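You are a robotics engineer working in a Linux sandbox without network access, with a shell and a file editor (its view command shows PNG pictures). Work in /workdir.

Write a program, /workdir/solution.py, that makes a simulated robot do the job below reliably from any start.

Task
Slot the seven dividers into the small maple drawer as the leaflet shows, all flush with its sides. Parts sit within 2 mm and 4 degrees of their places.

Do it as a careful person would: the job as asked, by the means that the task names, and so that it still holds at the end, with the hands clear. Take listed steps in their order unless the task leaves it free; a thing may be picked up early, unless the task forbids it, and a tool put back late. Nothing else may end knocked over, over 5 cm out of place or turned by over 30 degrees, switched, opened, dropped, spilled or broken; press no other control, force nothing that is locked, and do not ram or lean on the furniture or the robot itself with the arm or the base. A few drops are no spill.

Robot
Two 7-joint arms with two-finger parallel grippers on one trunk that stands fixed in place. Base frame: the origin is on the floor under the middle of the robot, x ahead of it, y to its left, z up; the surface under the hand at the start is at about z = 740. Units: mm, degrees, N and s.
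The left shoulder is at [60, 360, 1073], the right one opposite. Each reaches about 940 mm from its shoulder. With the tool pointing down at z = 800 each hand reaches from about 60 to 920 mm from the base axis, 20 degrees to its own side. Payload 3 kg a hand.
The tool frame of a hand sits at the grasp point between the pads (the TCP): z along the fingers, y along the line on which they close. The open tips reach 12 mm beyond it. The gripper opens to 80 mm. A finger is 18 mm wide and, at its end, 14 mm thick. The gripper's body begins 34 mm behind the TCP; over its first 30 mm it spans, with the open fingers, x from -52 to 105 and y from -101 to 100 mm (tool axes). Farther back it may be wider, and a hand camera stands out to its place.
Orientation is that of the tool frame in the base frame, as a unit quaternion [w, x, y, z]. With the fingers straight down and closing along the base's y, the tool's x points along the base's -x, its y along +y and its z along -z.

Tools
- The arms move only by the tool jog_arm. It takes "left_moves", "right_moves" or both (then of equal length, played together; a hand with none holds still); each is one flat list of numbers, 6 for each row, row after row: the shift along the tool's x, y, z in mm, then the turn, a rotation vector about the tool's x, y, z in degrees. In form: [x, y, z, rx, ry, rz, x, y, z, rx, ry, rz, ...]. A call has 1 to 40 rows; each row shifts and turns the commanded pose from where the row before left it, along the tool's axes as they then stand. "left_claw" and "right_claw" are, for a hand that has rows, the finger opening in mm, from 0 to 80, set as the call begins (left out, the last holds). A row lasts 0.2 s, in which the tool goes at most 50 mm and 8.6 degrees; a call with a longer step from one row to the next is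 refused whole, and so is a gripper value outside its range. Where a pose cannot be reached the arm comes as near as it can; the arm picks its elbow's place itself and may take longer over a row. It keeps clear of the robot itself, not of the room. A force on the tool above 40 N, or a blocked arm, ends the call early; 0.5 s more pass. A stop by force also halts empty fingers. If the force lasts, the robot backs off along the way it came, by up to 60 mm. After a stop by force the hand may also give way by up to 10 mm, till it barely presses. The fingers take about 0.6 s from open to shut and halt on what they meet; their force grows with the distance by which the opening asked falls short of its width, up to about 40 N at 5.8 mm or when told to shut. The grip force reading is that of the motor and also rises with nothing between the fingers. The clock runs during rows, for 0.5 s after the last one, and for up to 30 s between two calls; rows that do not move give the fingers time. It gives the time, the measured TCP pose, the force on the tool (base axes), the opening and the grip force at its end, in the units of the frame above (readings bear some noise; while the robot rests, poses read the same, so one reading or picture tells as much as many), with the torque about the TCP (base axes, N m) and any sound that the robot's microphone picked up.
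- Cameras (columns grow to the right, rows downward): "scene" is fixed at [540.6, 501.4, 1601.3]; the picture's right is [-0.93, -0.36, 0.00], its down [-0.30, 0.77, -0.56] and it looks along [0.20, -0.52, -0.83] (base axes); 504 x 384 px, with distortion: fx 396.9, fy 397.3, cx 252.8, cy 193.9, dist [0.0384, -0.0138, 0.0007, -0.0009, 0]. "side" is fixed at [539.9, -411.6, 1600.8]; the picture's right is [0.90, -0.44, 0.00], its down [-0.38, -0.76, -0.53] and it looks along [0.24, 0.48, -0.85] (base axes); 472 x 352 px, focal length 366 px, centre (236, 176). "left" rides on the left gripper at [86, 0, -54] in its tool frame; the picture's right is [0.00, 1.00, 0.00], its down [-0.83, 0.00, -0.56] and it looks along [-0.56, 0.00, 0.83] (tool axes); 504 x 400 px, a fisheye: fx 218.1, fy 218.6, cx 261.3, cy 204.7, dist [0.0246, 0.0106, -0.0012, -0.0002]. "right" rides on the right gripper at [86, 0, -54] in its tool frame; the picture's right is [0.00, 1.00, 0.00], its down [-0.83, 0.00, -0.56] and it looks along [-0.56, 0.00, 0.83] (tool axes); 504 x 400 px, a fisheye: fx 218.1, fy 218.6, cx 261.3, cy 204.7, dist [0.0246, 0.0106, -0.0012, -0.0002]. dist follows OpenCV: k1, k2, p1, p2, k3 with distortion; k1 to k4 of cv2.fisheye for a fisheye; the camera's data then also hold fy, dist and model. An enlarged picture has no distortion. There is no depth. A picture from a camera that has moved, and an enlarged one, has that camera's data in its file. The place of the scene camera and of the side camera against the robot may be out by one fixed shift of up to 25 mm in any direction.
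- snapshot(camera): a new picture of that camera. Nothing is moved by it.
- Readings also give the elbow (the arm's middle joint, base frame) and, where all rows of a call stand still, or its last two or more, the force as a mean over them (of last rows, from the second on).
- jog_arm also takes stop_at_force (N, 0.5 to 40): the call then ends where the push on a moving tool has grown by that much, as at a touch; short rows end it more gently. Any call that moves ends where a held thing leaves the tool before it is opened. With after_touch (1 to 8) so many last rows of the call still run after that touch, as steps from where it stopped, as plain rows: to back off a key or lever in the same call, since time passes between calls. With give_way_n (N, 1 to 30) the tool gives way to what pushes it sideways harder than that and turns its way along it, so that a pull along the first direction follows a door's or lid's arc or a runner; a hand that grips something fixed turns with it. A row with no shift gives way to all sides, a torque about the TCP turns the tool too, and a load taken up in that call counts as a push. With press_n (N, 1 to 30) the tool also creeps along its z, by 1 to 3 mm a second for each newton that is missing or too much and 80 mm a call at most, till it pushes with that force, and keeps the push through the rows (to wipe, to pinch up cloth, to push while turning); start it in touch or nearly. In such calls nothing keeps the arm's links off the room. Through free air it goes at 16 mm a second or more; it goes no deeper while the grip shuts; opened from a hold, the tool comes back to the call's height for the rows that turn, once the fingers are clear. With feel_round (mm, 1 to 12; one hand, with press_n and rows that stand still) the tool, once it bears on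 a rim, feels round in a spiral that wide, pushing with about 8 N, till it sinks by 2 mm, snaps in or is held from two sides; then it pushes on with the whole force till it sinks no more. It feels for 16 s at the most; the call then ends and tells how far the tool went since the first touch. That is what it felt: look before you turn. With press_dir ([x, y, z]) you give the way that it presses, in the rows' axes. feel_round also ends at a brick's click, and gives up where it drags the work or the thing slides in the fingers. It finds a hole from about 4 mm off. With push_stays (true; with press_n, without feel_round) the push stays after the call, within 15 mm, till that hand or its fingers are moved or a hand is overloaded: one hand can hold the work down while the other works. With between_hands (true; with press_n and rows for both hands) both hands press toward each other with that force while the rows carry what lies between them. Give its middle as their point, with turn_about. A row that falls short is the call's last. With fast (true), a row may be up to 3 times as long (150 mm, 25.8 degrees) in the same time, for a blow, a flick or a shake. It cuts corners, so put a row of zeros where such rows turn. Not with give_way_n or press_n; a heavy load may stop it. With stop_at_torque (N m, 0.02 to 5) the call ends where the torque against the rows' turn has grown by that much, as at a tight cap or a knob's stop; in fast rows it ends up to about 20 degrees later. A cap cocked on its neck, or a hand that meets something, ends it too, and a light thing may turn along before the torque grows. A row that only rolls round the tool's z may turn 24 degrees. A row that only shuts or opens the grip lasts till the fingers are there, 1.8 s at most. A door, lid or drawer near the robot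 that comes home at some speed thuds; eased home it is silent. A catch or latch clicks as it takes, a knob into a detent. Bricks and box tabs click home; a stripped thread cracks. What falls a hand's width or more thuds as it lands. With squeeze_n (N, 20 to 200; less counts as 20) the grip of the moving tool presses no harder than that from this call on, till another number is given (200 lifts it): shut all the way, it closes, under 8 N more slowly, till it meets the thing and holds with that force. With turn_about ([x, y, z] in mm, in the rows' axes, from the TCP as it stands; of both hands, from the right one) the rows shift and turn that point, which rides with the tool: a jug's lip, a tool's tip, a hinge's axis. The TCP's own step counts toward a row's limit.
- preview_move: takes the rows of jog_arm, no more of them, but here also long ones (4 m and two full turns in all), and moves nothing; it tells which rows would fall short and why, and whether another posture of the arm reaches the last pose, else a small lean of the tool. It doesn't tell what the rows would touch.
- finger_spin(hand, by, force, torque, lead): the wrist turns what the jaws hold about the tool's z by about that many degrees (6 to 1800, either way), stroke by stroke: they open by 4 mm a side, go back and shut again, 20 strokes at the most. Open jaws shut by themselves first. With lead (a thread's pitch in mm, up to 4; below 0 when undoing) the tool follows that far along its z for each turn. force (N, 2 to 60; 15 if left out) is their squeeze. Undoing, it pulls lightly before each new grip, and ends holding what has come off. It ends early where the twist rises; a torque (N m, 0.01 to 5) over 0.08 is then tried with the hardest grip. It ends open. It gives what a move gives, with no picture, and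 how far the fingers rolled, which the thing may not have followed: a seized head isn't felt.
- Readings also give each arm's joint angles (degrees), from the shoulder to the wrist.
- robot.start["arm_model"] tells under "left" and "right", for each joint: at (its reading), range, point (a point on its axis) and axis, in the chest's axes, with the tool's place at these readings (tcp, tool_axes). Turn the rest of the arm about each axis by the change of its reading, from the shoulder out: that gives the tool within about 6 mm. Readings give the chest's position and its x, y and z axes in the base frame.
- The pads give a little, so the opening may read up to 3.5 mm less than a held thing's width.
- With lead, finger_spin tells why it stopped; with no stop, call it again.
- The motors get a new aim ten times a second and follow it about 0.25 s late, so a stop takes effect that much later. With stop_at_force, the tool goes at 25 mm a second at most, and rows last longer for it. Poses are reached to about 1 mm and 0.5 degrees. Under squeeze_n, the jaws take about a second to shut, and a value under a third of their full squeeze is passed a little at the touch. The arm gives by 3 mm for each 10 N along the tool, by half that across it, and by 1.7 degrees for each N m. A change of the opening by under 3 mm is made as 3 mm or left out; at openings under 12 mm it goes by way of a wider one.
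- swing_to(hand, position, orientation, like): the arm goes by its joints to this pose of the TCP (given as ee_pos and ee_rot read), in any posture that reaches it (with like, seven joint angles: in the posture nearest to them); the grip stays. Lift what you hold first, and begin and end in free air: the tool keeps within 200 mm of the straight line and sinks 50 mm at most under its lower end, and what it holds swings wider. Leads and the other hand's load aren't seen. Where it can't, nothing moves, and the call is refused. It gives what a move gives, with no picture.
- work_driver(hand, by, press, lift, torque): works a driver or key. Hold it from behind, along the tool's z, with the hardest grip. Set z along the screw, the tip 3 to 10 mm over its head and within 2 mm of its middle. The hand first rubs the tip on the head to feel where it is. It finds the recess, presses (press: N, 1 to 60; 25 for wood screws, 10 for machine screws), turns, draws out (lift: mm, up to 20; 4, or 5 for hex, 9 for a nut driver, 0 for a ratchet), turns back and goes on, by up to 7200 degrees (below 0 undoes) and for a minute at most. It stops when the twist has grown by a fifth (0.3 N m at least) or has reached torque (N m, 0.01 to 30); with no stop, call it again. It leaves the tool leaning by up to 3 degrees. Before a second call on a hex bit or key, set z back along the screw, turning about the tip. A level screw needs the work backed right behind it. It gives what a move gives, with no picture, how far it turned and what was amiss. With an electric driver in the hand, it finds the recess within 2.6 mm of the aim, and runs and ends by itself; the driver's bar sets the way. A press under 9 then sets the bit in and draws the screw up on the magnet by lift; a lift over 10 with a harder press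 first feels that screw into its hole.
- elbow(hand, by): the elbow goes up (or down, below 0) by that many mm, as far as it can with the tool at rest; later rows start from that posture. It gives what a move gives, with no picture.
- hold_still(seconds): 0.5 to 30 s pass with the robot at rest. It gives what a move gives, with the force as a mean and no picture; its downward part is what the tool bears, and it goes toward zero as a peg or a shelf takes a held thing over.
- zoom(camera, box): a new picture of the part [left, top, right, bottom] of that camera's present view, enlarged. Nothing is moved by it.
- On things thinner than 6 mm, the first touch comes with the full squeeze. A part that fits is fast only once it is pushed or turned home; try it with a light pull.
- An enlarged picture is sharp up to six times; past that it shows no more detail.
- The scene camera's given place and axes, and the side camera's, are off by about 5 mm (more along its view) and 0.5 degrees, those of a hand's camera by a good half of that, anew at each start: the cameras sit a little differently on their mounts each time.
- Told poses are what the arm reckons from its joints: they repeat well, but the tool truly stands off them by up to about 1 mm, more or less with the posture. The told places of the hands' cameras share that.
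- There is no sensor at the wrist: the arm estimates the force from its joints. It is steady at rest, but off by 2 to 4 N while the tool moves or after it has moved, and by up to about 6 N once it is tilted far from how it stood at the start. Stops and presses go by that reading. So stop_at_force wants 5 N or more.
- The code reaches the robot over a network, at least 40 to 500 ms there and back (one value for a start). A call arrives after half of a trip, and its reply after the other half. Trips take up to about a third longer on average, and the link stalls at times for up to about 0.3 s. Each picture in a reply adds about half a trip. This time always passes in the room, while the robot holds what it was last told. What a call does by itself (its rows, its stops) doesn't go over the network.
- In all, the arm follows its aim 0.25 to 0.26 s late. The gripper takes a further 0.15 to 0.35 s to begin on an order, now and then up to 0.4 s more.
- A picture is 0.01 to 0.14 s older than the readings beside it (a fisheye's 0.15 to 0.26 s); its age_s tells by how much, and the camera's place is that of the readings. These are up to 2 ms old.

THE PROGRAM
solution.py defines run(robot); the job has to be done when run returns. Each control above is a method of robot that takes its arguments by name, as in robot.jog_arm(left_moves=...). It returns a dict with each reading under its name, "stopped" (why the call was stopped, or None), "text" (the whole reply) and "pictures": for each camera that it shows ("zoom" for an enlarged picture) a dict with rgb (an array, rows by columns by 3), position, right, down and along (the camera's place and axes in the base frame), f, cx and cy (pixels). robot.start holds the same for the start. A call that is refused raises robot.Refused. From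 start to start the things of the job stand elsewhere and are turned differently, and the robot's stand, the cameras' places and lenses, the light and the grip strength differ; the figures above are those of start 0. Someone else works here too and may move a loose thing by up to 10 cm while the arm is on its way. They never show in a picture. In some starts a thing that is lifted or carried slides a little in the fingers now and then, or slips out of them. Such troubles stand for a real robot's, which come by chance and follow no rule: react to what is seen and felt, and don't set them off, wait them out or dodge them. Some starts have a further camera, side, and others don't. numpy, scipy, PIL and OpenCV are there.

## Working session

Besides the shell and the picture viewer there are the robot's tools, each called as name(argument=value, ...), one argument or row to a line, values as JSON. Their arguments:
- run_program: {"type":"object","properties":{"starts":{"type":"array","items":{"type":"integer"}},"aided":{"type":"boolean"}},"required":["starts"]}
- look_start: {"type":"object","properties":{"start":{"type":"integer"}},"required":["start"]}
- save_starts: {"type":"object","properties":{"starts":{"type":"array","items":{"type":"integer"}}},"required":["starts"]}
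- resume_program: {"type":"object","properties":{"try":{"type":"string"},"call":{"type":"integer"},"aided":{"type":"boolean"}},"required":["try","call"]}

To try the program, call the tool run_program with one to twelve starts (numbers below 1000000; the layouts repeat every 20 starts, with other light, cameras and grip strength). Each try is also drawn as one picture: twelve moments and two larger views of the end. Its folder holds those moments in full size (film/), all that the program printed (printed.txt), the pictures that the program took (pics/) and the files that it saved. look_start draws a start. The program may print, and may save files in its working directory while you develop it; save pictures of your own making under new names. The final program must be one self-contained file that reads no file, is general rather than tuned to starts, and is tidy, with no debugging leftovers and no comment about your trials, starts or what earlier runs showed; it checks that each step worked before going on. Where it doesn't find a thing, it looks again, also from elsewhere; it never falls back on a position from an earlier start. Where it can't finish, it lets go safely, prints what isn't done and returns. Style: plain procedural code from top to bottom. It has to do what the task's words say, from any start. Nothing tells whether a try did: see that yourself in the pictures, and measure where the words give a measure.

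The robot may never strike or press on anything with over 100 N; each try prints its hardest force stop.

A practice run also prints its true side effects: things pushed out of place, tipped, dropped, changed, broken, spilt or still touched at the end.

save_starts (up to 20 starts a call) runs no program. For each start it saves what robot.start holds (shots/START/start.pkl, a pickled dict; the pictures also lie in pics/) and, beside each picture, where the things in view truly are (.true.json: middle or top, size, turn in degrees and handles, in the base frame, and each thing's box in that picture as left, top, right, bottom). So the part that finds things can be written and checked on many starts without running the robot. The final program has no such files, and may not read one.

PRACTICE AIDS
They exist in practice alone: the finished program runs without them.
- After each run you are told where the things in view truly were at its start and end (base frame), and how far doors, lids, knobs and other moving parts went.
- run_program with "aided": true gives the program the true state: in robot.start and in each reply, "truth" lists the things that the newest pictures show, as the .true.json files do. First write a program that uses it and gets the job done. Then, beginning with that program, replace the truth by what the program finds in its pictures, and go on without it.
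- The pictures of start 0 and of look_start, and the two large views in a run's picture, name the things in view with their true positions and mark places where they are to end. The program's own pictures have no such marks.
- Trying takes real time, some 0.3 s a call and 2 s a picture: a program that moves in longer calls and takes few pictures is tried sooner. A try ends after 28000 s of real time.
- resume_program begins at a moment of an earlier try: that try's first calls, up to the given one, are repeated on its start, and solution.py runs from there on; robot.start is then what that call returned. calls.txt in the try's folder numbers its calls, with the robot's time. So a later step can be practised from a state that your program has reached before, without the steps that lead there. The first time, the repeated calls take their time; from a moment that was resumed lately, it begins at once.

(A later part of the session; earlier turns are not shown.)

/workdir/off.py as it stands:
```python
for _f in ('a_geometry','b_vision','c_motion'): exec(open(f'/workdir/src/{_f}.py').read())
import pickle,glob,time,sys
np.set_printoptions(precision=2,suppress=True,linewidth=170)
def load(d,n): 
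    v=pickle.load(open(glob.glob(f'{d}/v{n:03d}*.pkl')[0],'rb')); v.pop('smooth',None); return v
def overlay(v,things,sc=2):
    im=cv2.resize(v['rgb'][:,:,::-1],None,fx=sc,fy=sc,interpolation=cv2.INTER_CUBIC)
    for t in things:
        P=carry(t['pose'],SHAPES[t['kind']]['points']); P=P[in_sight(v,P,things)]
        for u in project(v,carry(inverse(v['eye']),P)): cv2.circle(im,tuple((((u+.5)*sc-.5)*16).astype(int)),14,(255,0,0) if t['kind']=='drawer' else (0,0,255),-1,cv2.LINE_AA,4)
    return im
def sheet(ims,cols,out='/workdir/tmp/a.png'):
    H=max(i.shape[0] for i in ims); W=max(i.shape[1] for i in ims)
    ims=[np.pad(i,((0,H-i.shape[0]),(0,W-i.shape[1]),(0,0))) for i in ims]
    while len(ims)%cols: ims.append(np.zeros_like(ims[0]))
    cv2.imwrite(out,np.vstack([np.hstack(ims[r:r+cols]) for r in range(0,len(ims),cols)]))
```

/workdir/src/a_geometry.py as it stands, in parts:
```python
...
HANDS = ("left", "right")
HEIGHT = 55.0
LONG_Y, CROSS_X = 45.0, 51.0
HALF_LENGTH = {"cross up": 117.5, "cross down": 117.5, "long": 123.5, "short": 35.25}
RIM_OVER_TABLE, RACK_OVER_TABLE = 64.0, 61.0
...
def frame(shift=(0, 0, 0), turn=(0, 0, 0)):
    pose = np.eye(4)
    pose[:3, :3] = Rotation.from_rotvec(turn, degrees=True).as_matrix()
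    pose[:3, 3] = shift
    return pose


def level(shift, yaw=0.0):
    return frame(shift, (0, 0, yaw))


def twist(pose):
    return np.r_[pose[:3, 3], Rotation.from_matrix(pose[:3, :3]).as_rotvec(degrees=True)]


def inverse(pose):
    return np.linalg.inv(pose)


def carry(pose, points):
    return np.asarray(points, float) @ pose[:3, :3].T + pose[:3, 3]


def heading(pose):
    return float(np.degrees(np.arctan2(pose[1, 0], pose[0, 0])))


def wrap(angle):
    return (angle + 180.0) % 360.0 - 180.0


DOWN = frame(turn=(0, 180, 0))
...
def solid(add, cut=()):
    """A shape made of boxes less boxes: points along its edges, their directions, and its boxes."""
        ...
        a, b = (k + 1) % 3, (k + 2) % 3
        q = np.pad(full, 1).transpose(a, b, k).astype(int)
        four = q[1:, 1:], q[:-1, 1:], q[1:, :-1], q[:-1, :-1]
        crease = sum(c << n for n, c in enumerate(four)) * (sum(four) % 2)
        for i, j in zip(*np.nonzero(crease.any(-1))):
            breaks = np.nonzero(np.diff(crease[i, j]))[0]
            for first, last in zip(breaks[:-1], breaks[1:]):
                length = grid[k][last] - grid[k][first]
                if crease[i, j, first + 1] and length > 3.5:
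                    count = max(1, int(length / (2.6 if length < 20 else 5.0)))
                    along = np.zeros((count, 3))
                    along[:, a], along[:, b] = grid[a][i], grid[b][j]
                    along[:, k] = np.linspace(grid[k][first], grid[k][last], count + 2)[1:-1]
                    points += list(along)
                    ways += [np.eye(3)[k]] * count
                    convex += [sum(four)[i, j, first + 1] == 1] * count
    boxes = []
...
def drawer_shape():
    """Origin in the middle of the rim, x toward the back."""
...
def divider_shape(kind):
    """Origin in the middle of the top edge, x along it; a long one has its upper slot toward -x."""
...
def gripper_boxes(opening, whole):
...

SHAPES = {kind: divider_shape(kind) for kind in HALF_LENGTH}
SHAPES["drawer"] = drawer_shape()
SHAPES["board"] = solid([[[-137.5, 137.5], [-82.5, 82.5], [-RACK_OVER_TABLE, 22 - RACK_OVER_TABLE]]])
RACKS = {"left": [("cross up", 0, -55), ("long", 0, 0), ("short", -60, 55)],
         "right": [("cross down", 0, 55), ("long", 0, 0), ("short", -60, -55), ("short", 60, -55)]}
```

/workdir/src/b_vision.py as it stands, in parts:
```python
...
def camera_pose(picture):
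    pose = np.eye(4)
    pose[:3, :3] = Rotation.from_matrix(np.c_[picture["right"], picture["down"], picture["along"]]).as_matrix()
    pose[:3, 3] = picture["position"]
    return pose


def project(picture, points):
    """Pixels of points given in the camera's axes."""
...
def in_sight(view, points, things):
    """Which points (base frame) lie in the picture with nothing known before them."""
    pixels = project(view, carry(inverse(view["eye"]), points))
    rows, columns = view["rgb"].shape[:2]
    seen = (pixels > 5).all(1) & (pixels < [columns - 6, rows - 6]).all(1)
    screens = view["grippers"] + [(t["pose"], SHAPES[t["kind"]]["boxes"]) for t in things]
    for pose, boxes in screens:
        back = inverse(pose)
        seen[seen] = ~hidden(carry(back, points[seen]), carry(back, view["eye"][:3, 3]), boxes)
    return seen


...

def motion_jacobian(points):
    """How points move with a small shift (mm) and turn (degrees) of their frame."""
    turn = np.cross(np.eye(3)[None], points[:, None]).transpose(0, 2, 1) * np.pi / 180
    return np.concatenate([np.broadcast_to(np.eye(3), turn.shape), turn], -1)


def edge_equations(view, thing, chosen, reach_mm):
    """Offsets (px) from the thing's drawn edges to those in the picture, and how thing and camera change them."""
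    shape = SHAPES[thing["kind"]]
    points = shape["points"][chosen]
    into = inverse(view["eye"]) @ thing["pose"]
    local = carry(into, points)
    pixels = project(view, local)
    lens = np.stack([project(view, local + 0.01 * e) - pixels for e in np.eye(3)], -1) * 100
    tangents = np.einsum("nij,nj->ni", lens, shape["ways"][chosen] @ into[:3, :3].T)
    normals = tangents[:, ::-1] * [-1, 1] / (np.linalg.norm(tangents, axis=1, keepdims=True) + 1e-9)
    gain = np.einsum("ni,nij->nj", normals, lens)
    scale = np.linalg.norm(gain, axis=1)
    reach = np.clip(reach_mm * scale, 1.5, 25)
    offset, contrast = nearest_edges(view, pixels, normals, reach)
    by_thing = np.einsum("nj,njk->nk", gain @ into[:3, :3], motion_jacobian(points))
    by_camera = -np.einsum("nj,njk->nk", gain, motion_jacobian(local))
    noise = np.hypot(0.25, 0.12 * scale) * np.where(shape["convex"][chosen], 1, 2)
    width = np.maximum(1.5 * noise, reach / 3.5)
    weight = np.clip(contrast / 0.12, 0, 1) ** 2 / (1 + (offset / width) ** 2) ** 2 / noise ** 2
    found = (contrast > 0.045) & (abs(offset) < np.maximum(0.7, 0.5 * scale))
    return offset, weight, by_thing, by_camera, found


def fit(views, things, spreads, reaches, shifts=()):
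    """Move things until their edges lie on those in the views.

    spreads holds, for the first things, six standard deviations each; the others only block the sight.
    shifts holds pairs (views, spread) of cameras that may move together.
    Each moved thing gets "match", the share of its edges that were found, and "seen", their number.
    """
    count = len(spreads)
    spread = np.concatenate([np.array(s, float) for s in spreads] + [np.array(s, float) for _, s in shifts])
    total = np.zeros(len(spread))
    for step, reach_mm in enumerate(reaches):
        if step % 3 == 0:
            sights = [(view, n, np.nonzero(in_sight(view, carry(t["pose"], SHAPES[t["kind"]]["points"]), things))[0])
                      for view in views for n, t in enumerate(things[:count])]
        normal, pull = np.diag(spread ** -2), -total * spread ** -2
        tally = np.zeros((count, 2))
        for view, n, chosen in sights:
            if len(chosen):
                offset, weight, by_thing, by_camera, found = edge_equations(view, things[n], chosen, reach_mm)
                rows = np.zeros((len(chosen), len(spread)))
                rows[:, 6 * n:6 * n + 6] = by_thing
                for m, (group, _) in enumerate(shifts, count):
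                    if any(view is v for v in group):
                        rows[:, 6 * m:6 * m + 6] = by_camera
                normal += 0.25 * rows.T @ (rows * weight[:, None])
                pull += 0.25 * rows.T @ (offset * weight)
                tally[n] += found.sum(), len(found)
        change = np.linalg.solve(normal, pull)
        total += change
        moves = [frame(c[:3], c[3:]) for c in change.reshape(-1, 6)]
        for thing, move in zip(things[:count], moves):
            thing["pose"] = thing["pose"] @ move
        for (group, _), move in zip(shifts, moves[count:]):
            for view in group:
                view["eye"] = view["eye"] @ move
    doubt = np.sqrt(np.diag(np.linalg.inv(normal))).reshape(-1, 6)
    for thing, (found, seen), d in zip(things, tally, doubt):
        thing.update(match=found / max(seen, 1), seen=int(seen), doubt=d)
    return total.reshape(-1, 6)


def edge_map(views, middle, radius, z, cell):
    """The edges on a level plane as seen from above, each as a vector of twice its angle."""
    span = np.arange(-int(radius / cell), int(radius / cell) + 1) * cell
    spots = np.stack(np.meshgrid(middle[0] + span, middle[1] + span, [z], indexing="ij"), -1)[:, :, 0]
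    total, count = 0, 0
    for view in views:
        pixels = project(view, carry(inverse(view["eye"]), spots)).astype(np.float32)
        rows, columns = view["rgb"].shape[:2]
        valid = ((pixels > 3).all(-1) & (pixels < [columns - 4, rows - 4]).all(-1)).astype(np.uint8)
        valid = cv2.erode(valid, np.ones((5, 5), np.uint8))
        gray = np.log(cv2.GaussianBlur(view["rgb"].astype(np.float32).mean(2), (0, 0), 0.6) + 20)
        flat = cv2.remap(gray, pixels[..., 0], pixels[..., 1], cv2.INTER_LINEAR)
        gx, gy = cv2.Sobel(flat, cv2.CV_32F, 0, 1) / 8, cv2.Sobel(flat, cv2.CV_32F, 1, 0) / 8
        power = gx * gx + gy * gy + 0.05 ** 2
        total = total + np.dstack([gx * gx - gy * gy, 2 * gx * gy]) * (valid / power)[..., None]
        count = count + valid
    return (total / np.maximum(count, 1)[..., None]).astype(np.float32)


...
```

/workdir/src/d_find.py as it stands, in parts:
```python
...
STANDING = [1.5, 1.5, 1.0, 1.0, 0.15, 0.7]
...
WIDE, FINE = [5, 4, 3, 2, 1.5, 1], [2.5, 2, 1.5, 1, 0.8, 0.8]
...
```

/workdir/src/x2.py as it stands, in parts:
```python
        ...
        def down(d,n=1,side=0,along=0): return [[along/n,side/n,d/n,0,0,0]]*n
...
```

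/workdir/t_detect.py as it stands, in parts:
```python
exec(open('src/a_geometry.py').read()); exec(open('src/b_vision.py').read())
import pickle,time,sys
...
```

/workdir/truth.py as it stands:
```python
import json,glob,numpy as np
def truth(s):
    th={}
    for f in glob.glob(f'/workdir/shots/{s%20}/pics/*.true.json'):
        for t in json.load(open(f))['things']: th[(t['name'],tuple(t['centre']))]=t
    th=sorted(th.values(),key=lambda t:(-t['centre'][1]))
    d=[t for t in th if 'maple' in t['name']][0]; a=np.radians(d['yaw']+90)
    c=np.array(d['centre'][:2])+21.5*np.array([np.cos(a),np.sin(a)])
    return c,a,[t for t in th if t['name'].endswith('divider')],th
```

View /workdir/tmp/a.png

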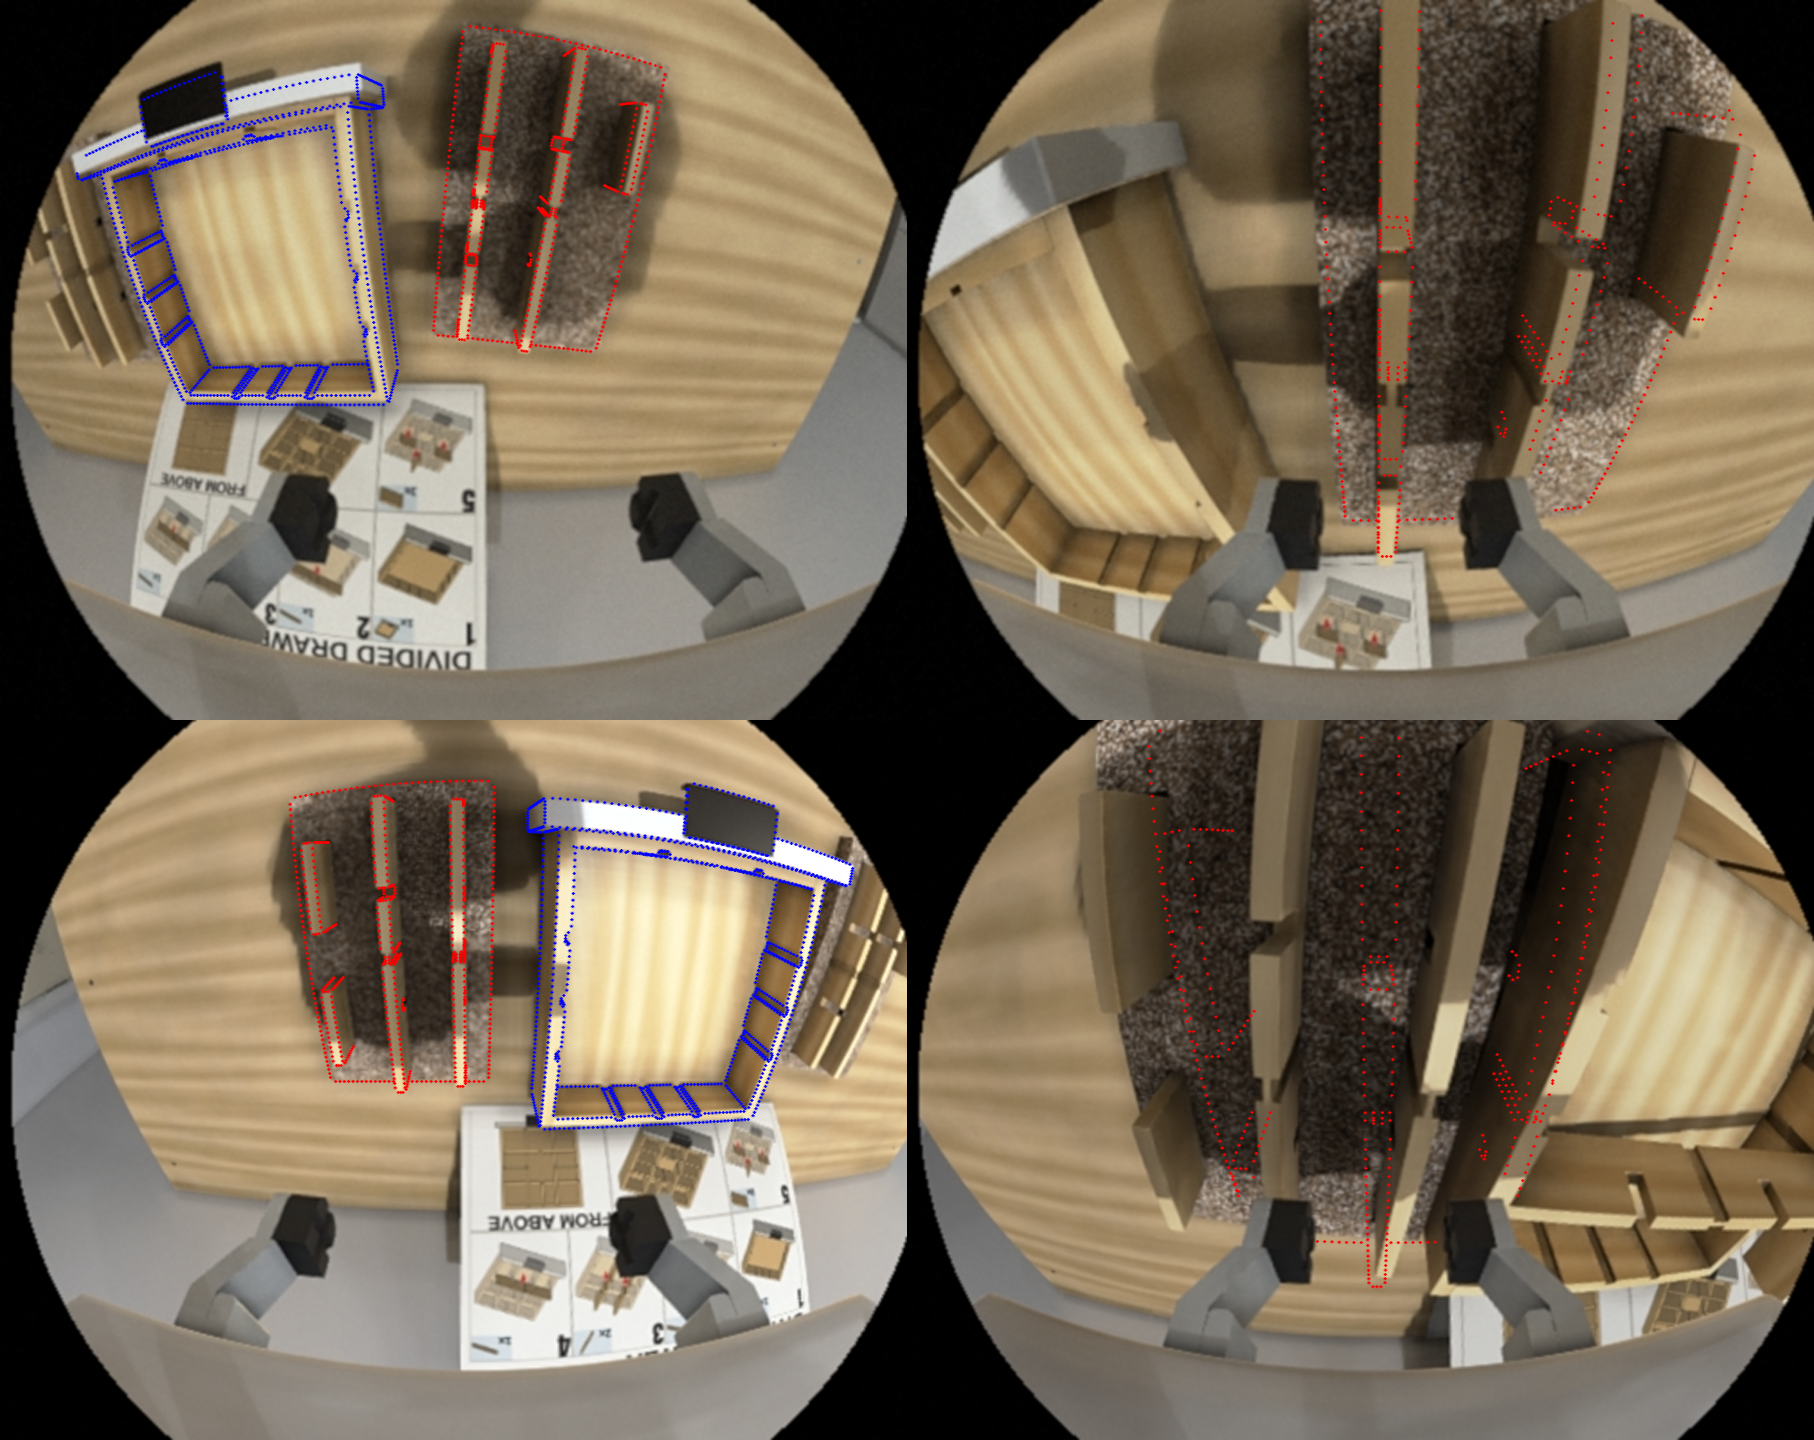

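```bash
cd /workdir; cat > t_tex.py <<'E'
from off import *
exec(open('src/d_find.py').read())
d='runs/006_start19'
def make(spacing,n,power):
    def nearest_edges(view, pixels, normals, reach):
        if "smooth" not in view:
            view["smooth"] = cv2.GaussianBlur(view["rgb"].astype(np.float32), (0, 0), 0.6)
        steps = np.arange(-np.ceil(reach.max()) - 1, np.ceil(reach.max()) + 1.1, 0.5)
        tangents = normals[:, ::-1] * [1, -1]
        spots = (pixels[:, None, None] + steps[:, None, None] * normals[:, None, None]
                 + spacing*np.arange(-n, n+1)[:, None] * tangents[:, None, None]).astype(np.float32)
        flat = spots.reshape(len(pixels), -1, 2)
        profile = cv2.remap(view["smooth"], flat[..., 0], flat[..., 1], cv2.INTER_CUBIC).reshape(*spots.shape[:3], 3)
        rise = profile[:, 2:] - profile[:, :-2]
        slope = np.linalg.norm(rise.mean(2), axis=-1)
        even = slope**2 / ((rise**2).sum(-1).mean(-1) + 1e-6)
        steps, middle = steps[2:-2], slope[:, 1:-1]
        strength = middle*even[:,1:-1]**power
        peak = (middle >= slope[:, 2:]) & (middle > slope[:, :-2]) & (abs(steps) <= reach[:, None])
        best = (np.sqrt(strength) * peak * np.exp(-0.5 * (steps / reach[:, None]) ** 2)).argmax(1)
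        rows = np.arange(len(pixels))
        a, b, c = slope[rows, best], slope[rows, best + 1], slope[rows, best + 2]
        offset = steps[best] + np.clip(0.25 * (a - c) / np.minimum(a - 2 * b + c, -1e-6), -0.25, 0.25)
        return offset, peak[rows, best] * strength[rows,best] / (profile[rows, best + 2].mean((-1,-2)) + 25)
    return nearest_edges
cases=[(11,'cross up',level((571.9,201.0,801.4),-6.8)),(24,'long',level((577.8,256.1,802.1),-6.8)),(11,'short',level((525,317.9,801.1),-6.5)),(24,'board',level((578.4,255.9,801),-6.6)),(23,'drawer',level((620.97,-13.96,803.62),1.33)),(14,'drawer',frame((624.59,-10.31,803.94),(-0.06,-0.14,1.4)))]
for var in ((1,2,0),(1,2,2),(1.5,2,2),(2,2,2),(2,2,4),(1.5,3,3),(3,2,3)):
    nearest_edges=make(*var); out=[]; t0=time.time()
    for n,kind,pose in cases:
        v=load(d,n); rng=np.random.default_rng(0); ms=[]
        for k in range(9):
            t={'kind':kind,'pose':pose@(level((rng.uniform(-20,20),rng.choice([-1,1])*rng.uniform(15,35),0),rng.uniform(-4,4)) if k else np.eye(4))}
            fit([v],[t],[STANDING],WIDE[2:]); ms.append(t['match'])
        out.append(f"{kind[:5]} {ms[0]:.2f}/{np.mean(ms[1:]):.2f}/{max(ms[1:]):.2f}")
    print(var,' '.join(out),round(time.time()-t0,1))
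E
python t_tex.py
```

```text
(1, 2, 0) cross 0.86/0.37/0.45 long 0.93/0.43/0.49 short 0.70/0.23/0.44 board 0.55/0.29/0.36 drawe 0.81/0.14/0.18 drawe 0.80/0.15/0.20 1.0
(1, 2, 2) cross 0.86/0.37/0.45 long 0.93/0.43/0.49 short 0.70/0.23/0.44 board 0.55/0.29/0.36 drawe 0.81/0.14/0.18 drawe 0.80/0.15/0.20 1.0
(1.5, 2, 2) cross 0.86/0.37/0.45 long 0.93/0.43/0.49 short 0.70/0.23/0.44 board 0.55/0.29/0.36 drawe 0.81/0.14/0.18 drawe 0.80/0.15/0.20 1.1
(2, 2, 2) cross 0.86/0.37/0.45 long 0.93/0.43/0.49 short 0.70/0.23/0.44 board 0.55/0.29/0.36 drawe 0.81/0.14/0.18 drawe 0.80/0.15/0.20 1.1
(2, 2, 4) cross 0.86/0.37/0.45 long 0.93/0.43/0.49 short 0.70/0.23/0.44 board 0.55/0.29/0.36 drawe 0.81/0.14/0.18 drawe 0.80/0.15/0.20 1.1
(1.5, 3, 3) cross 0.86/0.37/0.45 long 0.93/0.43/0.49 short 0.70/0.23/0.44 board 0.55/0.29/0.36 drawe 0.81/0.14/0.18 drawe 0.80/0.15/0.20 1.2
(3, 2, 3) cross 0.86/0.37/0.45 long 0.93/0.43/0.49 short 0.70/0.23/0.44 board 0.55/0.29/0.36 drawe 0.81/0.14/0.18 drawe 0.80/0.15/0.20 1.1
```

```bash
cd /workdir; sed -i 's/^    nearest_edges=make/    import off; off.nearest_edges=make/' t_tex.py; python t_tex.py
```

```text
(1, 2, 0) cross 0.86/0.37/0.45 long 0.93/0.43/0.49 short 0.70/0.23/0.44 board 0.55/0.29/0.36 drawe 0.81/0.14/0.18 drawe 0.80/0.15/0.20 1.3
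(1, 2, 2) cross 0.84/0.25/0.31 long 0.93/0.29/0.33 short 0.61/0.16/0.31 board 0.65/0.23/0.34 drawe 0.80/0.12/0.16 drawe 0.78/0.13/0.18 1.3
(1.5, 2, 2) cross 0.82/0.21/0.26 long 0.94/0.23/0.25 short 0.56/0.14/0.27 board 0.59/0.21/0.34 drawe 0.78/0.11/0.16 drawe 0.77/0.12/0.17 1.4
(2, 2, 2) cross 0.82/0.17/0.22 long 0.94/0.18/0.22 short 0.51/0.12/0.24 board 0.58/0.19/0.33 drawe 0.77/0.10/0.16 drawe 0.76/0.11/0.18 1.4
(2, 2, 4) cross 0.79/0.11/0.14 long 0.91/0.12/0.14 short 0.47/0.10/0.21 board 0.49/0.16/0.32 drawe 0.73/0.09/0.15 drawe 0.72/0.10/0.18 1.4
(1.5, 3, 3) cross 0.79/0.13/0.15 long 0.94/0.14/0.16 short 0.49/0.10/0.24 board 0.55/0.17/0.33 drawe 0.75/0.09/0.14 drawe 0.73/0.10/0.18 1.6
(3, 2, 3) cross 0.76/0.10/0.12 long 0.90/0.10/0.13 short 0.41/0.08/0.17 board 0.45/0.15/0.32 drawe 0.70/0.09/0.14 drawe 0.70/0.09/0.17 1.3
```

```bash
cd /workdir; mkdir -p old && cp -r src old/src1 && cp off.py old/ && python - <<'E'
s=open('src/a_geometry.py').read()
s=s.replace('''LONG_Y, CROSS_X = 45.0, 51.0
''','''LONG_Y, CROSS_X, LAP_DEPTH = 45.0, 51.0, 27.0
''')
s=s.replace("length > 3.5","length > 2.5")
i=s.index('SHAPES = {kind')
s=s[:i]+'''SHAPES = {kind: divider_shape(kind) for kind in HALF_LENGTH}
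SHAPES["drawer"] = drawer_shape()
SHAPES["board"] = solid([[[-137.5, 137.5], [-82.5, 82.5], [-RACK_OVER_TABLE, 22 - RACK_OVER_TABLE]]])

# What stands on each board (kind, x, y), and the leaflet's steps with their seats in the drawer (x, y, yaw).
RACKS = {"left": [("cross up", 0, -55), ("long", 0, 0), ("short", -60, 55)],
         "right": [("cross down", 0, 55), ("long", 0, 0), ("short", -60, -55), ("short", 60, -55)]}
LEAFLET = [("cross up", [(CROSS_X, 0, 90)]),
           ("long", [(0, LONG_Y, 0), (0, -LONG_Y, 0)]),
           ("cross down", [(-CROSS_X, 0, 90)]),
           ("short", [(0, 82.25, 90), (0, -82.25, 90), (88.25, 0, 0)])]


def seat_pose(seat):
    return level((seat[0], seat[1], 0), seat[2])


def holder(kind, parts, pose):
    """A drawer or a board as one rigid thing with the dividers in it, each given as (kind, seat)."""
    pieces = []
    for name, seat in [(kind, (0, 0, 0))] + parts:
        shape, at = SHAPES[name], seat_pose(seat)
        pieces.append((carry(at, shape["points"]), shape["ways"] @ at[:3, :3].T, shape["convex"],
                       np.sort(carry(at, shape["boxes"].transpose(0, 2, 1)), axis=1).transpose(0, 2, 1)))
    shape = dict(zip(("points", "ways", "convex", "boxes"), map(np.concatenate, zip(*pieces))))
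    return {"kind": kind, "parts": parts, "pose": pose, "shape": shape}


def divider(kind, pose):
    return {"kind": kind, "pose": pose, "shape": SHAPES[kind]}
'''
s=s.replace('''def wrap(angle):''','''def upright(pose):
    return level(pose[:3, 3], heading(pose))


def raised(pose, by):
    return frame((0, 0, by)) @ pose


def wrap(angle):''')
open('src/a_geometry.py','w').write(s)

s=open('src/b_vision.py').read()
s=s.replace('''(t["pose"], SHAPES[t["kind"]]["boxes"])''','''(t["pose"], t["shape"]["boxes"])''')
s=s.replace('''shape = SHAPES[thing["kind"]]
    points = shape["points"][chosen]''','''shape = thing["shape"]
    points = shape["points"][chosen]''')
s=s.replace('''SHAPES[t["kind"]]["points"]), things))''','''t["shape"]["points"]), things))''')
a=s.index('def nearest_edges'); b=s.index('def motion_jacobian')
s=s[:a]+'''def nearest_edges(view, pixels, normals, reach):
    """For each pixel the offset of the best straight edge along its normal, and that edge's contrast."""
    steps = np.arange(-np.ceil(reach.max()) - 1, np.ceil(reach.max()) + 1.1, 0.5)
    tangents = normals[:, ::-1] * [1, -1]
    spots = (pixels[:, None, None] + steps[:, None, None] * normals[:, None, None]
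             + np.linspace(-3, 3, 5)[:, None] * tangents[:, None, None]).astype(np.float32)
    flat = spots.reshape(len(pixels), -1, 2)
    profile = cv2.remap(view["smooth"], flat[..., 0], flat[..., 1], cv2.INTER_CUBIC).reshape(*spots.shape[:3], 3)
    rise = profile[:, 2:] - profile[:, :-2]
    slope = np.linalg.norm(rise.mean(2), axis=-1)
    evenness = slope ** 2 / ((rise ** 2).sum(-1).mean(-1) + 1e-6)
    steps, middle = steps[2:-2], slope[:, 1:-1]
    peak = (middle >= slope[:, 2:]) & (middle > slope[:, :-2]) & (abs(steps) <= reach[:, None])
    strength = middle * peak * evenness[:, 1:-1] ** 2
    best = (np.sqrt(strength) * np.exp(-0.5 * (steps / reach[:, None]) ** 2)).argmax(1)
    rows = np.arange(len(pixels))
    a, b, c = slope[rows, best], slope[rows, best + 1], slope[rows, best + 2]
    offset = steps[best] + np.clip(0.25 * (a - c) / np.minimum(a - 2 * b + c, -1e-6), -0.25, 0.25)
    return offset, strength[rows, best] / (profile[rows, best + 2].mean((-1, -2)) + 25)


'''+s[b:]
s=s.replace('''    found = (contrast > 0.045) & (abs(offset) < np.maximum(0.7, 0.5 * scale))
    return offset, weight, by_thing, by_camera, found
''','''    found = (contrast > 0.04) & (abs(offset) < reach / 2)
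    return offset, weight, by_thing, by_camera, (found.sum(), (found / (1 + (offset / noise) ** 2)).sum(), len(found))
''')
s=s.replace('''    Each moved thing gets "match", the share of its edges that were found, and "seen", their number.
''','''    Each moved thing gets "seen", the number of its edge points in sight, "match", the share of them
    that were found, and "score", which also counts how exactly they lie.
''')
s=s.replace("tally = np.zeros((count, 2))","tally = np.zeros((count, 3))")
s=s.replace("tally[n] += found.sum(), len(found)","tally[n] += found")
s=s.replace('''    doubt = np.sqrt(np.diag(np.linalg.inv(normal))).reshape(-1, 6)
    for thing, (found, seen), d in zip(things, tally, doubt):
        thing.update(match=found / max(seen, 1), seen=int(seen), doubt=d)
''','''    for thing, (found, exact, seen) in zip(things, tally):
        thing.update(match=found / max(seen, 1), score=exact / max(seen, 1), seen=int(seen))
''')
a=s.index('def edge_map')
s=s[:a]+'''def edge_map(view, middle, radius, z, cell):
    """The edges on a level plane as seen from above, each as a vector of twice its angle."""
    span = np.arange(-int(radius / cell), int(radius / cell) + 1) * cell
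    spots = np.stack(np.meshgrid(middle[0] + span, middle[1] + span, [z], indexing="ij"), -1)[:, :, 0]
    pixels = project(view, carry(inverse(view["eye"]), spots)).astype(np.float32)
    rows, columns = view["rgb"].shape[:2]
    valid = ((pixels > 3).all(-1) & (pixels < [columns - 4, rows - 4]).all(-1)).astype(np.uint8)
    valid = cv2.erode(valid, np.ones((5, 5), np.uint8))
    flat = cv2.remap(np.log(view["smooth"].mean(2) + 20), pixels[..., 0], pixels[..., 1], cv2.INTER_LINEAR)
    gx, gy = cv2.Sobel(flat, cv2.CV_32F, 0, 1) / 8, cv2.Sobel(flat, cv2.CV_32F, 1, 0) / 8
    power = gx * gx + gy * gy + 0.05 ** 2
    return (np.dstack([gx * gx - gy * gy, 2 * gx * gy]) * (valid / power)[..., None]).astype(np.float32)


def candidates(view, shape, middle, radius, yaws, cell, how_many):
    """The level poses near middle at which the shape's upper edges best cover those in the view."""
    flat = shape["ways"][:, 2] == 0
    layers = [(z, flat & (shape["points"][:, 2] == z)) for z in (0, 18.2, 22 - RACK_OVER_TABLE)]
    half = int(np.linalg.norm(shape["points"][:, :2], axis=1).max() / cell) + 2
    maps = [(edge_map(view, middle, (int(radius / cell) + half + 0.5) * cell, middle[2] + z, cell), on)
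            for z, on in layers if on.any()]
    found = []
    for yaw in yaws:
        turn, score = level((0, 0, 0), yaw), 0
        for edges, on in maps:
            spots, ways = carry(turn, shape["points"][on])[:, :2] / cell + half, carry(turn, shape["ways"][on])
            doubled = np.c_[ways[:, 1] ** 2 - ways[:, 0] ** 2, -2 * ways[:, 0] * ways[:, 1]]
            pattern = np.zeros((2 * half + 1, 2 * half + 1, 2), np.float32)
            for corner in itertools.product((0, 1), repeat=2):
                near = np.floor(spots).astype(int) + corner
                np.add.at(pattern, tuple(near.T), doubled * (1 - abs(spots - near)).prod(1, keepdims=True))
            score = score + cv2.matchTemplate(edges, pattern, cv2.TM_CCORR)
        peaks = np.argwhere(score >= cv2.dilate(score, np.ones((5, 5), np.uint8)))
        for peak in peaks[np.argsort(-score[tuple(peaks.T)])[:how_many]]:
            found.append((score[tuple(peak)], *(middle[:2] + (peak - len(score) // 2) * cell), yaw))
    best = []
    for score, x, y, yaw in sorted(found, reverse=True):
        if len(best) < how_many and all(np.hypot(x - a, y - b) > 6 or abs(wrap(yaw - c)) > 5 for a, b, c in best):
            best.append((x, y, yaw))
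    return [level((x, y, middle[2]), yaw) for x, y, yaw in best]
'''
open('src/b_vision.py','w').write(s)
E
cat > src/c_motion.py <<'E'


# ---------------------------------------------------------------- the arms and their cameras

SHOULDER = {"left": np.array([60.0, 360.0]), "right": np.array([60.0, -360.0])}
SIDE = {"left": 1, "right": -1}
TRAVEL_HEIGHT = 170.0


def reading(job, hand, name):
    return np.array(job["reply"][f"{hand}_{name}"], float)


def tool_pose(job, hand):
    pose = np.eye(4)
    pose[:3, :3] = Rotation.from_quat(np.roll(reading(job, hand, "ee_rot"), -1)).as_matrix()
    pose[:3, 3] = reading(job, hand, "ee_pos")
    return pose


def stretch(hand, spot):
    return float(np.linalg.norm(np.asarray(spot)[:2] - SHOULDER[hand]))


def within_reach(hand, spot, limit):
    spot = np.array(spot, float)
    spot[:2] = SHOULDER[hand] + (spot[:2] - SHOULDER[hand]) * min(1, limit / stretch(hand, spot))
    return spot


def bearing(hand, pose):
    x, y = pose[:2, 3] - SHOULDER[hand]
    return float(np.degrees(np.arctan2(y, x)))


def wrist_turn(hand, pose):
    """How far the wrist is turned from the middle of its range with the tool hanging at this pose."""
    return wrap(heading(pose @ DOWN) - bearing(hand, pose) + 45 * SIDE[hand])


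def way_between(hand, start, goal, step):
    """Poses along a straight line that turn the wrist the way its range allows."""
    yaw = wrist_turn(hand, goal) - wrist_turn(hand, start) + bearing(hand, goal) - bearing(hand, start)
    rest = twist(inverse(level((0, 0, 0), yaw) @ start) @ goal)[3:]
    shift = goal[:3, 3] - start[:3, 3]
    need = max(np.linalg.norm(shift) / step, (abs(yaw) + np.linalg.norm(rest)) / 8.0)
    pace = np.ones(max(1, int(np.ceil(need))))
    if need > 2:
        pace = np.r_[0.5, pace[1:], 0.5]
    poses = []
    for share in np.cumsum(pace) / pace.sum():
        poses.append(level((0, 0, 0), share * yaw) @ start @ frame(turn=share * rest))
        poses[-1][:3, 3] = start[:3, 3] + share * shift
    return poses


def jog(job, hand, poses, claw=None, **options):
    """Play one row for each pose, keeping track of the commanded pose. Returns why it was stopped, or None."""
    if claw is not None:
        options[f"{hand}_claw"] = float(claw)
    for first in range(0, len(poses), 40):
        aim, rows = job["aim"][hand], []
        for pose in poses[first:first + 40]:
            row = np.round(twist(inverse(aim) @ pose), 1)
            aim = aim @ frame(row[:3], row[3:])
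            rows += row.tolist()
        job["reply"] = job["robot"].jog_arm(**{f"{hand}_moves": rows}, **options)
        job["aim"][hand] = tool_pose(job, hand) if job["reply"]["stopped"] else aim
        if job["reply"]["stopped"]:
            break
    return job["reply"]["stopped"]


def move(job, hand, *goals, step=40.0, **options):
    """Straight lines through the goals, with a short rest at each."""
    poses = []
    for start, goal in zip([job["aim"][hand], *goals], goals):
        poses += way_between(hand, start, goal, step) + [goal]
    return jog(job, hand, poses, **options)


def set_grip(job, hand, opening):
    jog(job, hand, [job["aim"][hand]], claw=opening)
    jog(job, hand, [job["aim"][hand]] * 2)


def travel(job, hand, goal, claw=None):
    """Up, across and down to a pose in free air. True if the tool got there."""
    here, top = job["aim"][hand], job["table"] + TRAVEL_HEIGHT
    far = np.linalg.norm(goal[:2, 3] - here[:2, 3]) > 25 or abs(wrap(heading(goal) - heading(here))) > 10
    corners = [raised(pose, top - pose[2, 3]) for pose in (here, goal) if far and pose[2, 3] < top - 1]
    stopped = move(job, hand, *corners, goal, goal, claw=claw)
    miss = twist(inverse(job["aim"][hand]) @ tool_pose(job, hand))
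    there = not stopped and abs(miss[:3]).max() < 2 and abs(miss[3:]).max() < 1
    miss *= 0.2 if there else 1
    job["aim"][hand] = job["aim"][hand] @ frame(miss[:3], miss[3:])
    return there


def park(job, hand):
    travel(job, hand, level((430, 470 * SIDE[hand], job["table"] + 270)) @ DOWN)


def take_turn(job, hand):
    """Get the other hand out of the way."""
    if job["working"] not in (None, hand):
        park(job, job["working"])
    job["working"] = hand


def take_view(job, hand, box=None):
    """A picture of a hand's camera, or an enlarged part of it, with the true place of its eye."""
    if box is None:
        reply = job["robot"].snapshot(camera=hand)
    else:
        reply = job["robot"].zoom(camera=hand, box=[int(round(v)) for v in box])
    job["reply"] = {**job["reply"], **reply}
    view = dict(reply["pictures"][hand if box is None else "zoom"])
    tool = camera_pose(view) @ inverse(job["mount"][hand])
    tool[:3, 3] = reading(job, hand, "ee_pos")
    view.update(hand=hand, tool=tool, eye=tool @ job["lens"][hand],
                smooth=cv2.GaussianBlur(view["rgb"].astype(np.float32), (0, 0), 0.6),
                grippers=[(tool_pose(job, h), gripper_boxes(reading(job, h, "grip_width"), h != hand)) for h in HANDS])
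    return view


def close_up(job, view, spots, margin):
    """An enlarged picture of the part of a view that holds the given spots."""
    pixels = project(view, carry(inverse(view["eye"]), spots))
    size = np.array(view["rgb"].shape[1::-1])
    pixels = np.clip(pixels, 0, size)
    half = min(np.ptp(pixels, axis=0).max() / 2 + margin, 130)
    middle = np.clip((pixels.min(0) + pixels.max(0)) / 2, half, size - half)
    return take_view(job, view["hand"], np.r_[middle - half, middle + half])
E
cat > src/d_find.py <<'E'


# ---------------------------------------------------------------- finding the things

# How far a fit may move a thing (mm and degrees), and how far off it seeks edges in each of its rounds (mm).
LOOSE = [6, 6, 6, 0.6, 0.6, 2]
RESTING = [3, 3, 1.5, 0.15, 0.15, 1]
STANDING = [1.5, 1.5, 1.0, 1.0, 0.15, 0.7]
JITTER = [0.25, 0.25, 0.25, 0.04, 0.04, 0.04]
WIDE, FINE, ROUGH = [5, 4, 3, 2, 1.5, 1], [2.5, 2, 1.5, 1, 1, 1], [5, 4, 3, 2.4, 2.4, 2.4]


def evidence(thing):
    return (thing["match"] - 0.3) * thing["seen"]


def surroundings(job, thing):
    return [other for other in job["holders"] if other is not thing]


def best_fit(view, thing, poses, others, spread):
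    tries = [dict(thing, pose=pose) for pose in poses]
    for trial in tries:
        fit([view], [trial] + others, [spread], WIDE if thing["kind"] == "drawer" else ROUGH)
    return max(tries, key=evidence)


def recognise(job, view, thing, radius=130, held=()):
    """Follow the drawer or a board from where it was last; if it isn't there, search round about. True if seen."""
    others, last = surroundings(job, thing) + list(held), upright(thing["pose"])
    best = best_fit(view, thing, [last], others, RESTING)
    if best["match"] < 0.65:
        guesses = candidates(view, thing["shape"], last[:3, 3], radius, heading(last) + np.arange(-36, 37, 2.0), 2.5, 4)
        best = best_fit(view, thing, [upright(best["pose"])] + guesses, others, RESTING)
    seen = best["match"] > 0.5 and best["seen"] > 100
    if seen:
        thing["pose"] = best["pose"]
    return seen


def look_for(job, hand, thing, held=None):
    """Look from above, and from other sides if need be. True if the thing was found."""
    x, y = thing["pose"][:2, 3]
    for back, aside, height in ((100, 0, 220), (60, 90, 290), (60, -90, 290), (200, 0, 330)):
        travel(job, hand, level(within_reach(hand, (x - back, y + aside, job["table"] + height), 740)) @ DOWN)
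        view = take_view(job, hand)
        in_hand = [divider(held["kind"], view["tool"] @ DOWN @ held["grip"])] if held else []
        if recognise(job, view, thing, 180, in_hand):
            return True
    return False


def sightings_of_drawer(job, hand, start):
    """Views of the empty drawer from several sides, each with the drawer as that view alone shows it."""
    side, drawer = SIDE[hand], holder("drawer", [], np.eye(4))
    travel(job, hand, level(start) @ DOWN)
    view = take_view(job, hand)
    middle = np.array([700, 50, job["table"] + RIM_OVER_TABLE])
    guesses = candidates(view, drawer["shape"], middle, 330, np.arange(-180, 180, 2.5), 3, 4)
    pairs = [(view, best_fit(view, drawer, guesses, [], LOOSE))]
    if pairs[0][1]["match"] < 0.55:
        return []
    middle, yaw = pairs[0][1]["pose"][:3, 3], heading(pairs[0][1]["pose"])
    for turn, tilt, x, y, z, limit in ((0, -30, -90, 40, 120, 760), (0, 22, -20, 60, 150, 690),
                                       (-75, 0, -20, 90, 140, 750), (75, 0, -20, 20, 140, 750)):
        spot = within_reach(hand, middle + (x, y * side, z), limit)
        travel(job, hand, level(spot, turn * side) @ frame(turn=(0, tilt, 0)) @ DOWN)
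        view = take_view(job, hand)
        guesses = [guess for dz in (-4, 4)
                   for guess in candidates(view, drawer["shape"], middle + (0, 0, dz), 22, yaw + np.arange(-1, 2), 2, 3)]
        pairs.append((view, best_fit(view, drawer, guesses, [], LOOSE)))
    return [pair for pair in pairs if pair[1]["match"] > 0.55]


def calibrate(job, hand):
    """Find the drawer, and by it where the hand's camera truly sits. Returns the drawer, or None."""
    corners = np.array(list(itertools.product((-120, 120), (-120, 120), (0,))), float)
    for x, y, z in ((600, 200, 300), (520, 100, 330), (680, 120, 330), (600, 20, 260)):
        pairs = sightings_of_drawer(job, hand, (x, y * SIDE[hand], job["table"] + z))
        if len(pairs) < 4:
            continue

        def misfit(x):
            fix, mean = frame(x[:3], x[3:6]), carry(pairs[0][1]["pose"] @ frame(x[6:9], x[9:]), corners)
            gaps = [carry(view["eye"] @ fix @ inverse(view["eye"]) @ seen["pose"], corners) - mean for view, seen in pairs]
            return np.r_[np.ravel(gaps), x[:6] / [5, 5, 10, 0.5, 0.5, 0.5]]

        solved = least_squares(misfit, np.zeros(12), loss="soft_l1", f_scale=0.5)
        fix, views = frame(solved.x[:3], solved.x[3:6]), [view for view, _ in pairs]
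        drawer = holder("drawer", [], pairs[0][1]["pose"] @ frame(solved.x[6:9], solved.x[9:]))
        for view in views:
            view["eye"] = view["eye"] @ fix
        rest = fit(views, [drawer], [[3, 3, 3, 0.3, 0.3, 1]], FINE,
                   [(views, [3, 3, 3, 0.2, 0.2, 0.2])] + [([view], JITTER) for view in views])[1]
        if drawer["match"] > 0.6 and abs(solved.fun[:-6]).max() < 3:
            job["lens"][hand] = job["lens"][hand] @ fix @ frame(rest[:3], rest[3:])
            return drawer
    return None


def find_in_hand(views, part):
    """Where a held divider now sits. It can pivot between the pads and slide along them, nothing else."""
    hand_pose, tries = views[0]["tool"] @ DOWN, []
    for slide, pitch in itertools.product((0, -2.5, -5, -8, 2.5), (0, -2, 2, -4, 4, -7, 7)):
        trial = divider(part["kind"], hand_pose @ frame((0, 0, slide), (0, pitch, 0)) @ part["grip"])
        fit(views, [trial], [[1.5, 0.3, 1.2, 0.02, 2, 0.2] if slide else [0.3, 0.3, 0.08, 0.02, 2, 0.2]], FINE)
        trial["score"] *= 0.9 if slide else 1
        tries.append(trial)
    best = max(tries, key=lambda trial: trial["score"])
    if best["match"] > 0.5:
        part["grip"] = inverse(hand_pose) @ best["pose"]
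    part["pose"] = hand_pose @ part["grip"]
    return best["match"] > 0.5
E
cat > src/e_plan.py <<'E'


# ---------------------------------------------------------------- reach, and drawing the drawer near

PICK_REACH, SEAT_REACH, ARM_REACH = 785.0, 762.0, 790.0


def near_side(drawer):
    """The quarter turn of the drawer's frame whose -x side faces the robot."""
    return -90 * round(heading(drawer["pose"]) / 90)


def pull_direction(job):
    """The way toward the robot on which the drawer keeps clear of the boards."""
    drawer = job["drawer"]
    outline = carry(drawer["pose"], drawer["shape"]["points"][drawer["shape"]["points"][:, 2] == -RIM_OVER_TABLE])
    options = []
    for turn in range(-12, 13, 2):
        way = -level((0, 0, 0), heading(drawer["pose"]) + near_side(drawer) + turn)[:3, 0]
        swept = np.concatenate([outline + s * way for s in range(20, 181, 20)])
        room = min((abs(carry(inverse(board["pose"]), swept)[:, :2]) - (137.5, 82.5)).max(1).min() for board in job["boards"])
        options.append((min(room, 12) - 0.3 * abs(turn), way))
    return max(options, key=lambda option: option[0])[1]


def pull_needed(hand, spot, way):
    return next((s for s in range(0, 300, 5) if stretch(hand, spot + s * way) <= SEAT_REACH), 300)


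def plan(job):
    """For each seat that is still empty, in the leaflet's order: a hand, a divider, and how far to pull the drawer."""
    drawer, way, steps = job["drawer"], pull_direction(job), []

    def cheapest(source, seat):
        board, part = source
        start, goal = (board["pose"] @ seat_pose(part[1]))[:3, 3], (drawer["pose"] @ seat_pose(seat))[:3, 3]
        options = []
        for hand in HANDS:
            pull = pull_needed(hand, goal, way)
            cost = pull + 20 * max(0, stretch(hand, start) - PICK_REACH) + 0.1 * (stretch(hand, start) + stretch(hand, goal))
            options.append({"hand": hand, "board": board, "part": part, "seat": seat, "pull": pull, "cost": cost})
        return min(options, key=lambda option: option["cost"])

    for kind, seats in LEAFLET:
        empty = [seat for seat in seats if (kind, seat) not in drawer["parts"]]
        sources = [(board, part) for board in job["boards"] for part in board["parts"] if part[0] == kind]
        orders = [[cheapest(*pair) for pair in zip(order, empty)] for order in itertools.permutations(sources)]
        steps += min(orders, key=lambda order: sum(step["cost"] ** 2 for step in order))
    return steps


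def shove(job, hand, contact, claw, shift):
    """Slide the drawer by shift with the sides of the fingers, set down at contact (x, y, z, yaw in its frame)."""
    drawer = job["drawer"]
    take_turn(job, hand)
    for _ in range(3):
        start = upright(drawer["pose"]) @ level(contact[:3], contact[3]) @ DOWN
        travel(job, hand, raised(start, 70), claw=claw)
        if not (recognise(job, take_view(job, hand), drawer) or look_for(job, hand, drawer)):
            return False
        before, start = drawer["pose"][:3, 3], upright(drawer["pose"]) @ level(contact[:3], contact[3]) @ DOWN
        if np.linalg.norm(job["aim"][hand][:3, 3] - raised(start, 70)[:3, 3]) < 10:
            break
    else:
        return False
    way = shift / np.linalg.norm(shift)
    move(job, hand, raised(start, 42))
    if not move(job, hand, start, step=5, stop_at_force=10):
        move(job, hand, frame(shift + 7 * way) @ start, step=5, stop_at_force=30)
        drawer["pose"] = frame(job["aim"][hand][:3, 3] - start[:3, 3] - 7 * way) @ drawer["pose"]
        move(job, hand, frame(-6 * way) @ job["aim"][hand])
    travel(job, hand, raised(job["aim"][hand], 100))
    if not (recognise(job, take_view(job, hand), drawer) or look_for(job, hand, drawer)):
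        return False
    job["pulled"] = job["pulled"] + (drawer["pose"][:3, 3] - before) * (1, 1, 0)
    return np.linalg.norm(drawer["pose"][:3, 3] - before - shift) < 20


def nearer_hand(job):
    return min(HANDS, key=lambda hand: stretch(hand, job["drawer"]["pose"][:3, 3]))


def draw_near(job, hand, distance):
    """Pull the drawer toward the robot with the shut fingers inside its near wall, in line with its weight."""
    turn = near_side(job["drawer"]) % 360
    contact = {0: (-103, 0), 90: (-25, -97), 180: (103, 0), 270: (-25, 97)}[turn]
    return shove(job, hand, (*contact, -3, turn), 0, pull_direction(job) * distance)


def push_back(job):
    """Push the drawer back to just short of where it stood, with the open fingers outside its near wall."""
    for _ in range(3):
        distance, turn = np.linalg.norm(job["pulled"]), near_side(job["drawer"]) % 360
        if distance < 30:
            return True
        contact = {0: (-192, 0, 14), 90: (-25, -143, -3), 180: (149, 0, -3), 270: (-25, 143, -3)}[turn]
        shove(job, nearer_hand(job), (*contact, turn), 46, -job["pulled"] * (distance - 12) / distance)
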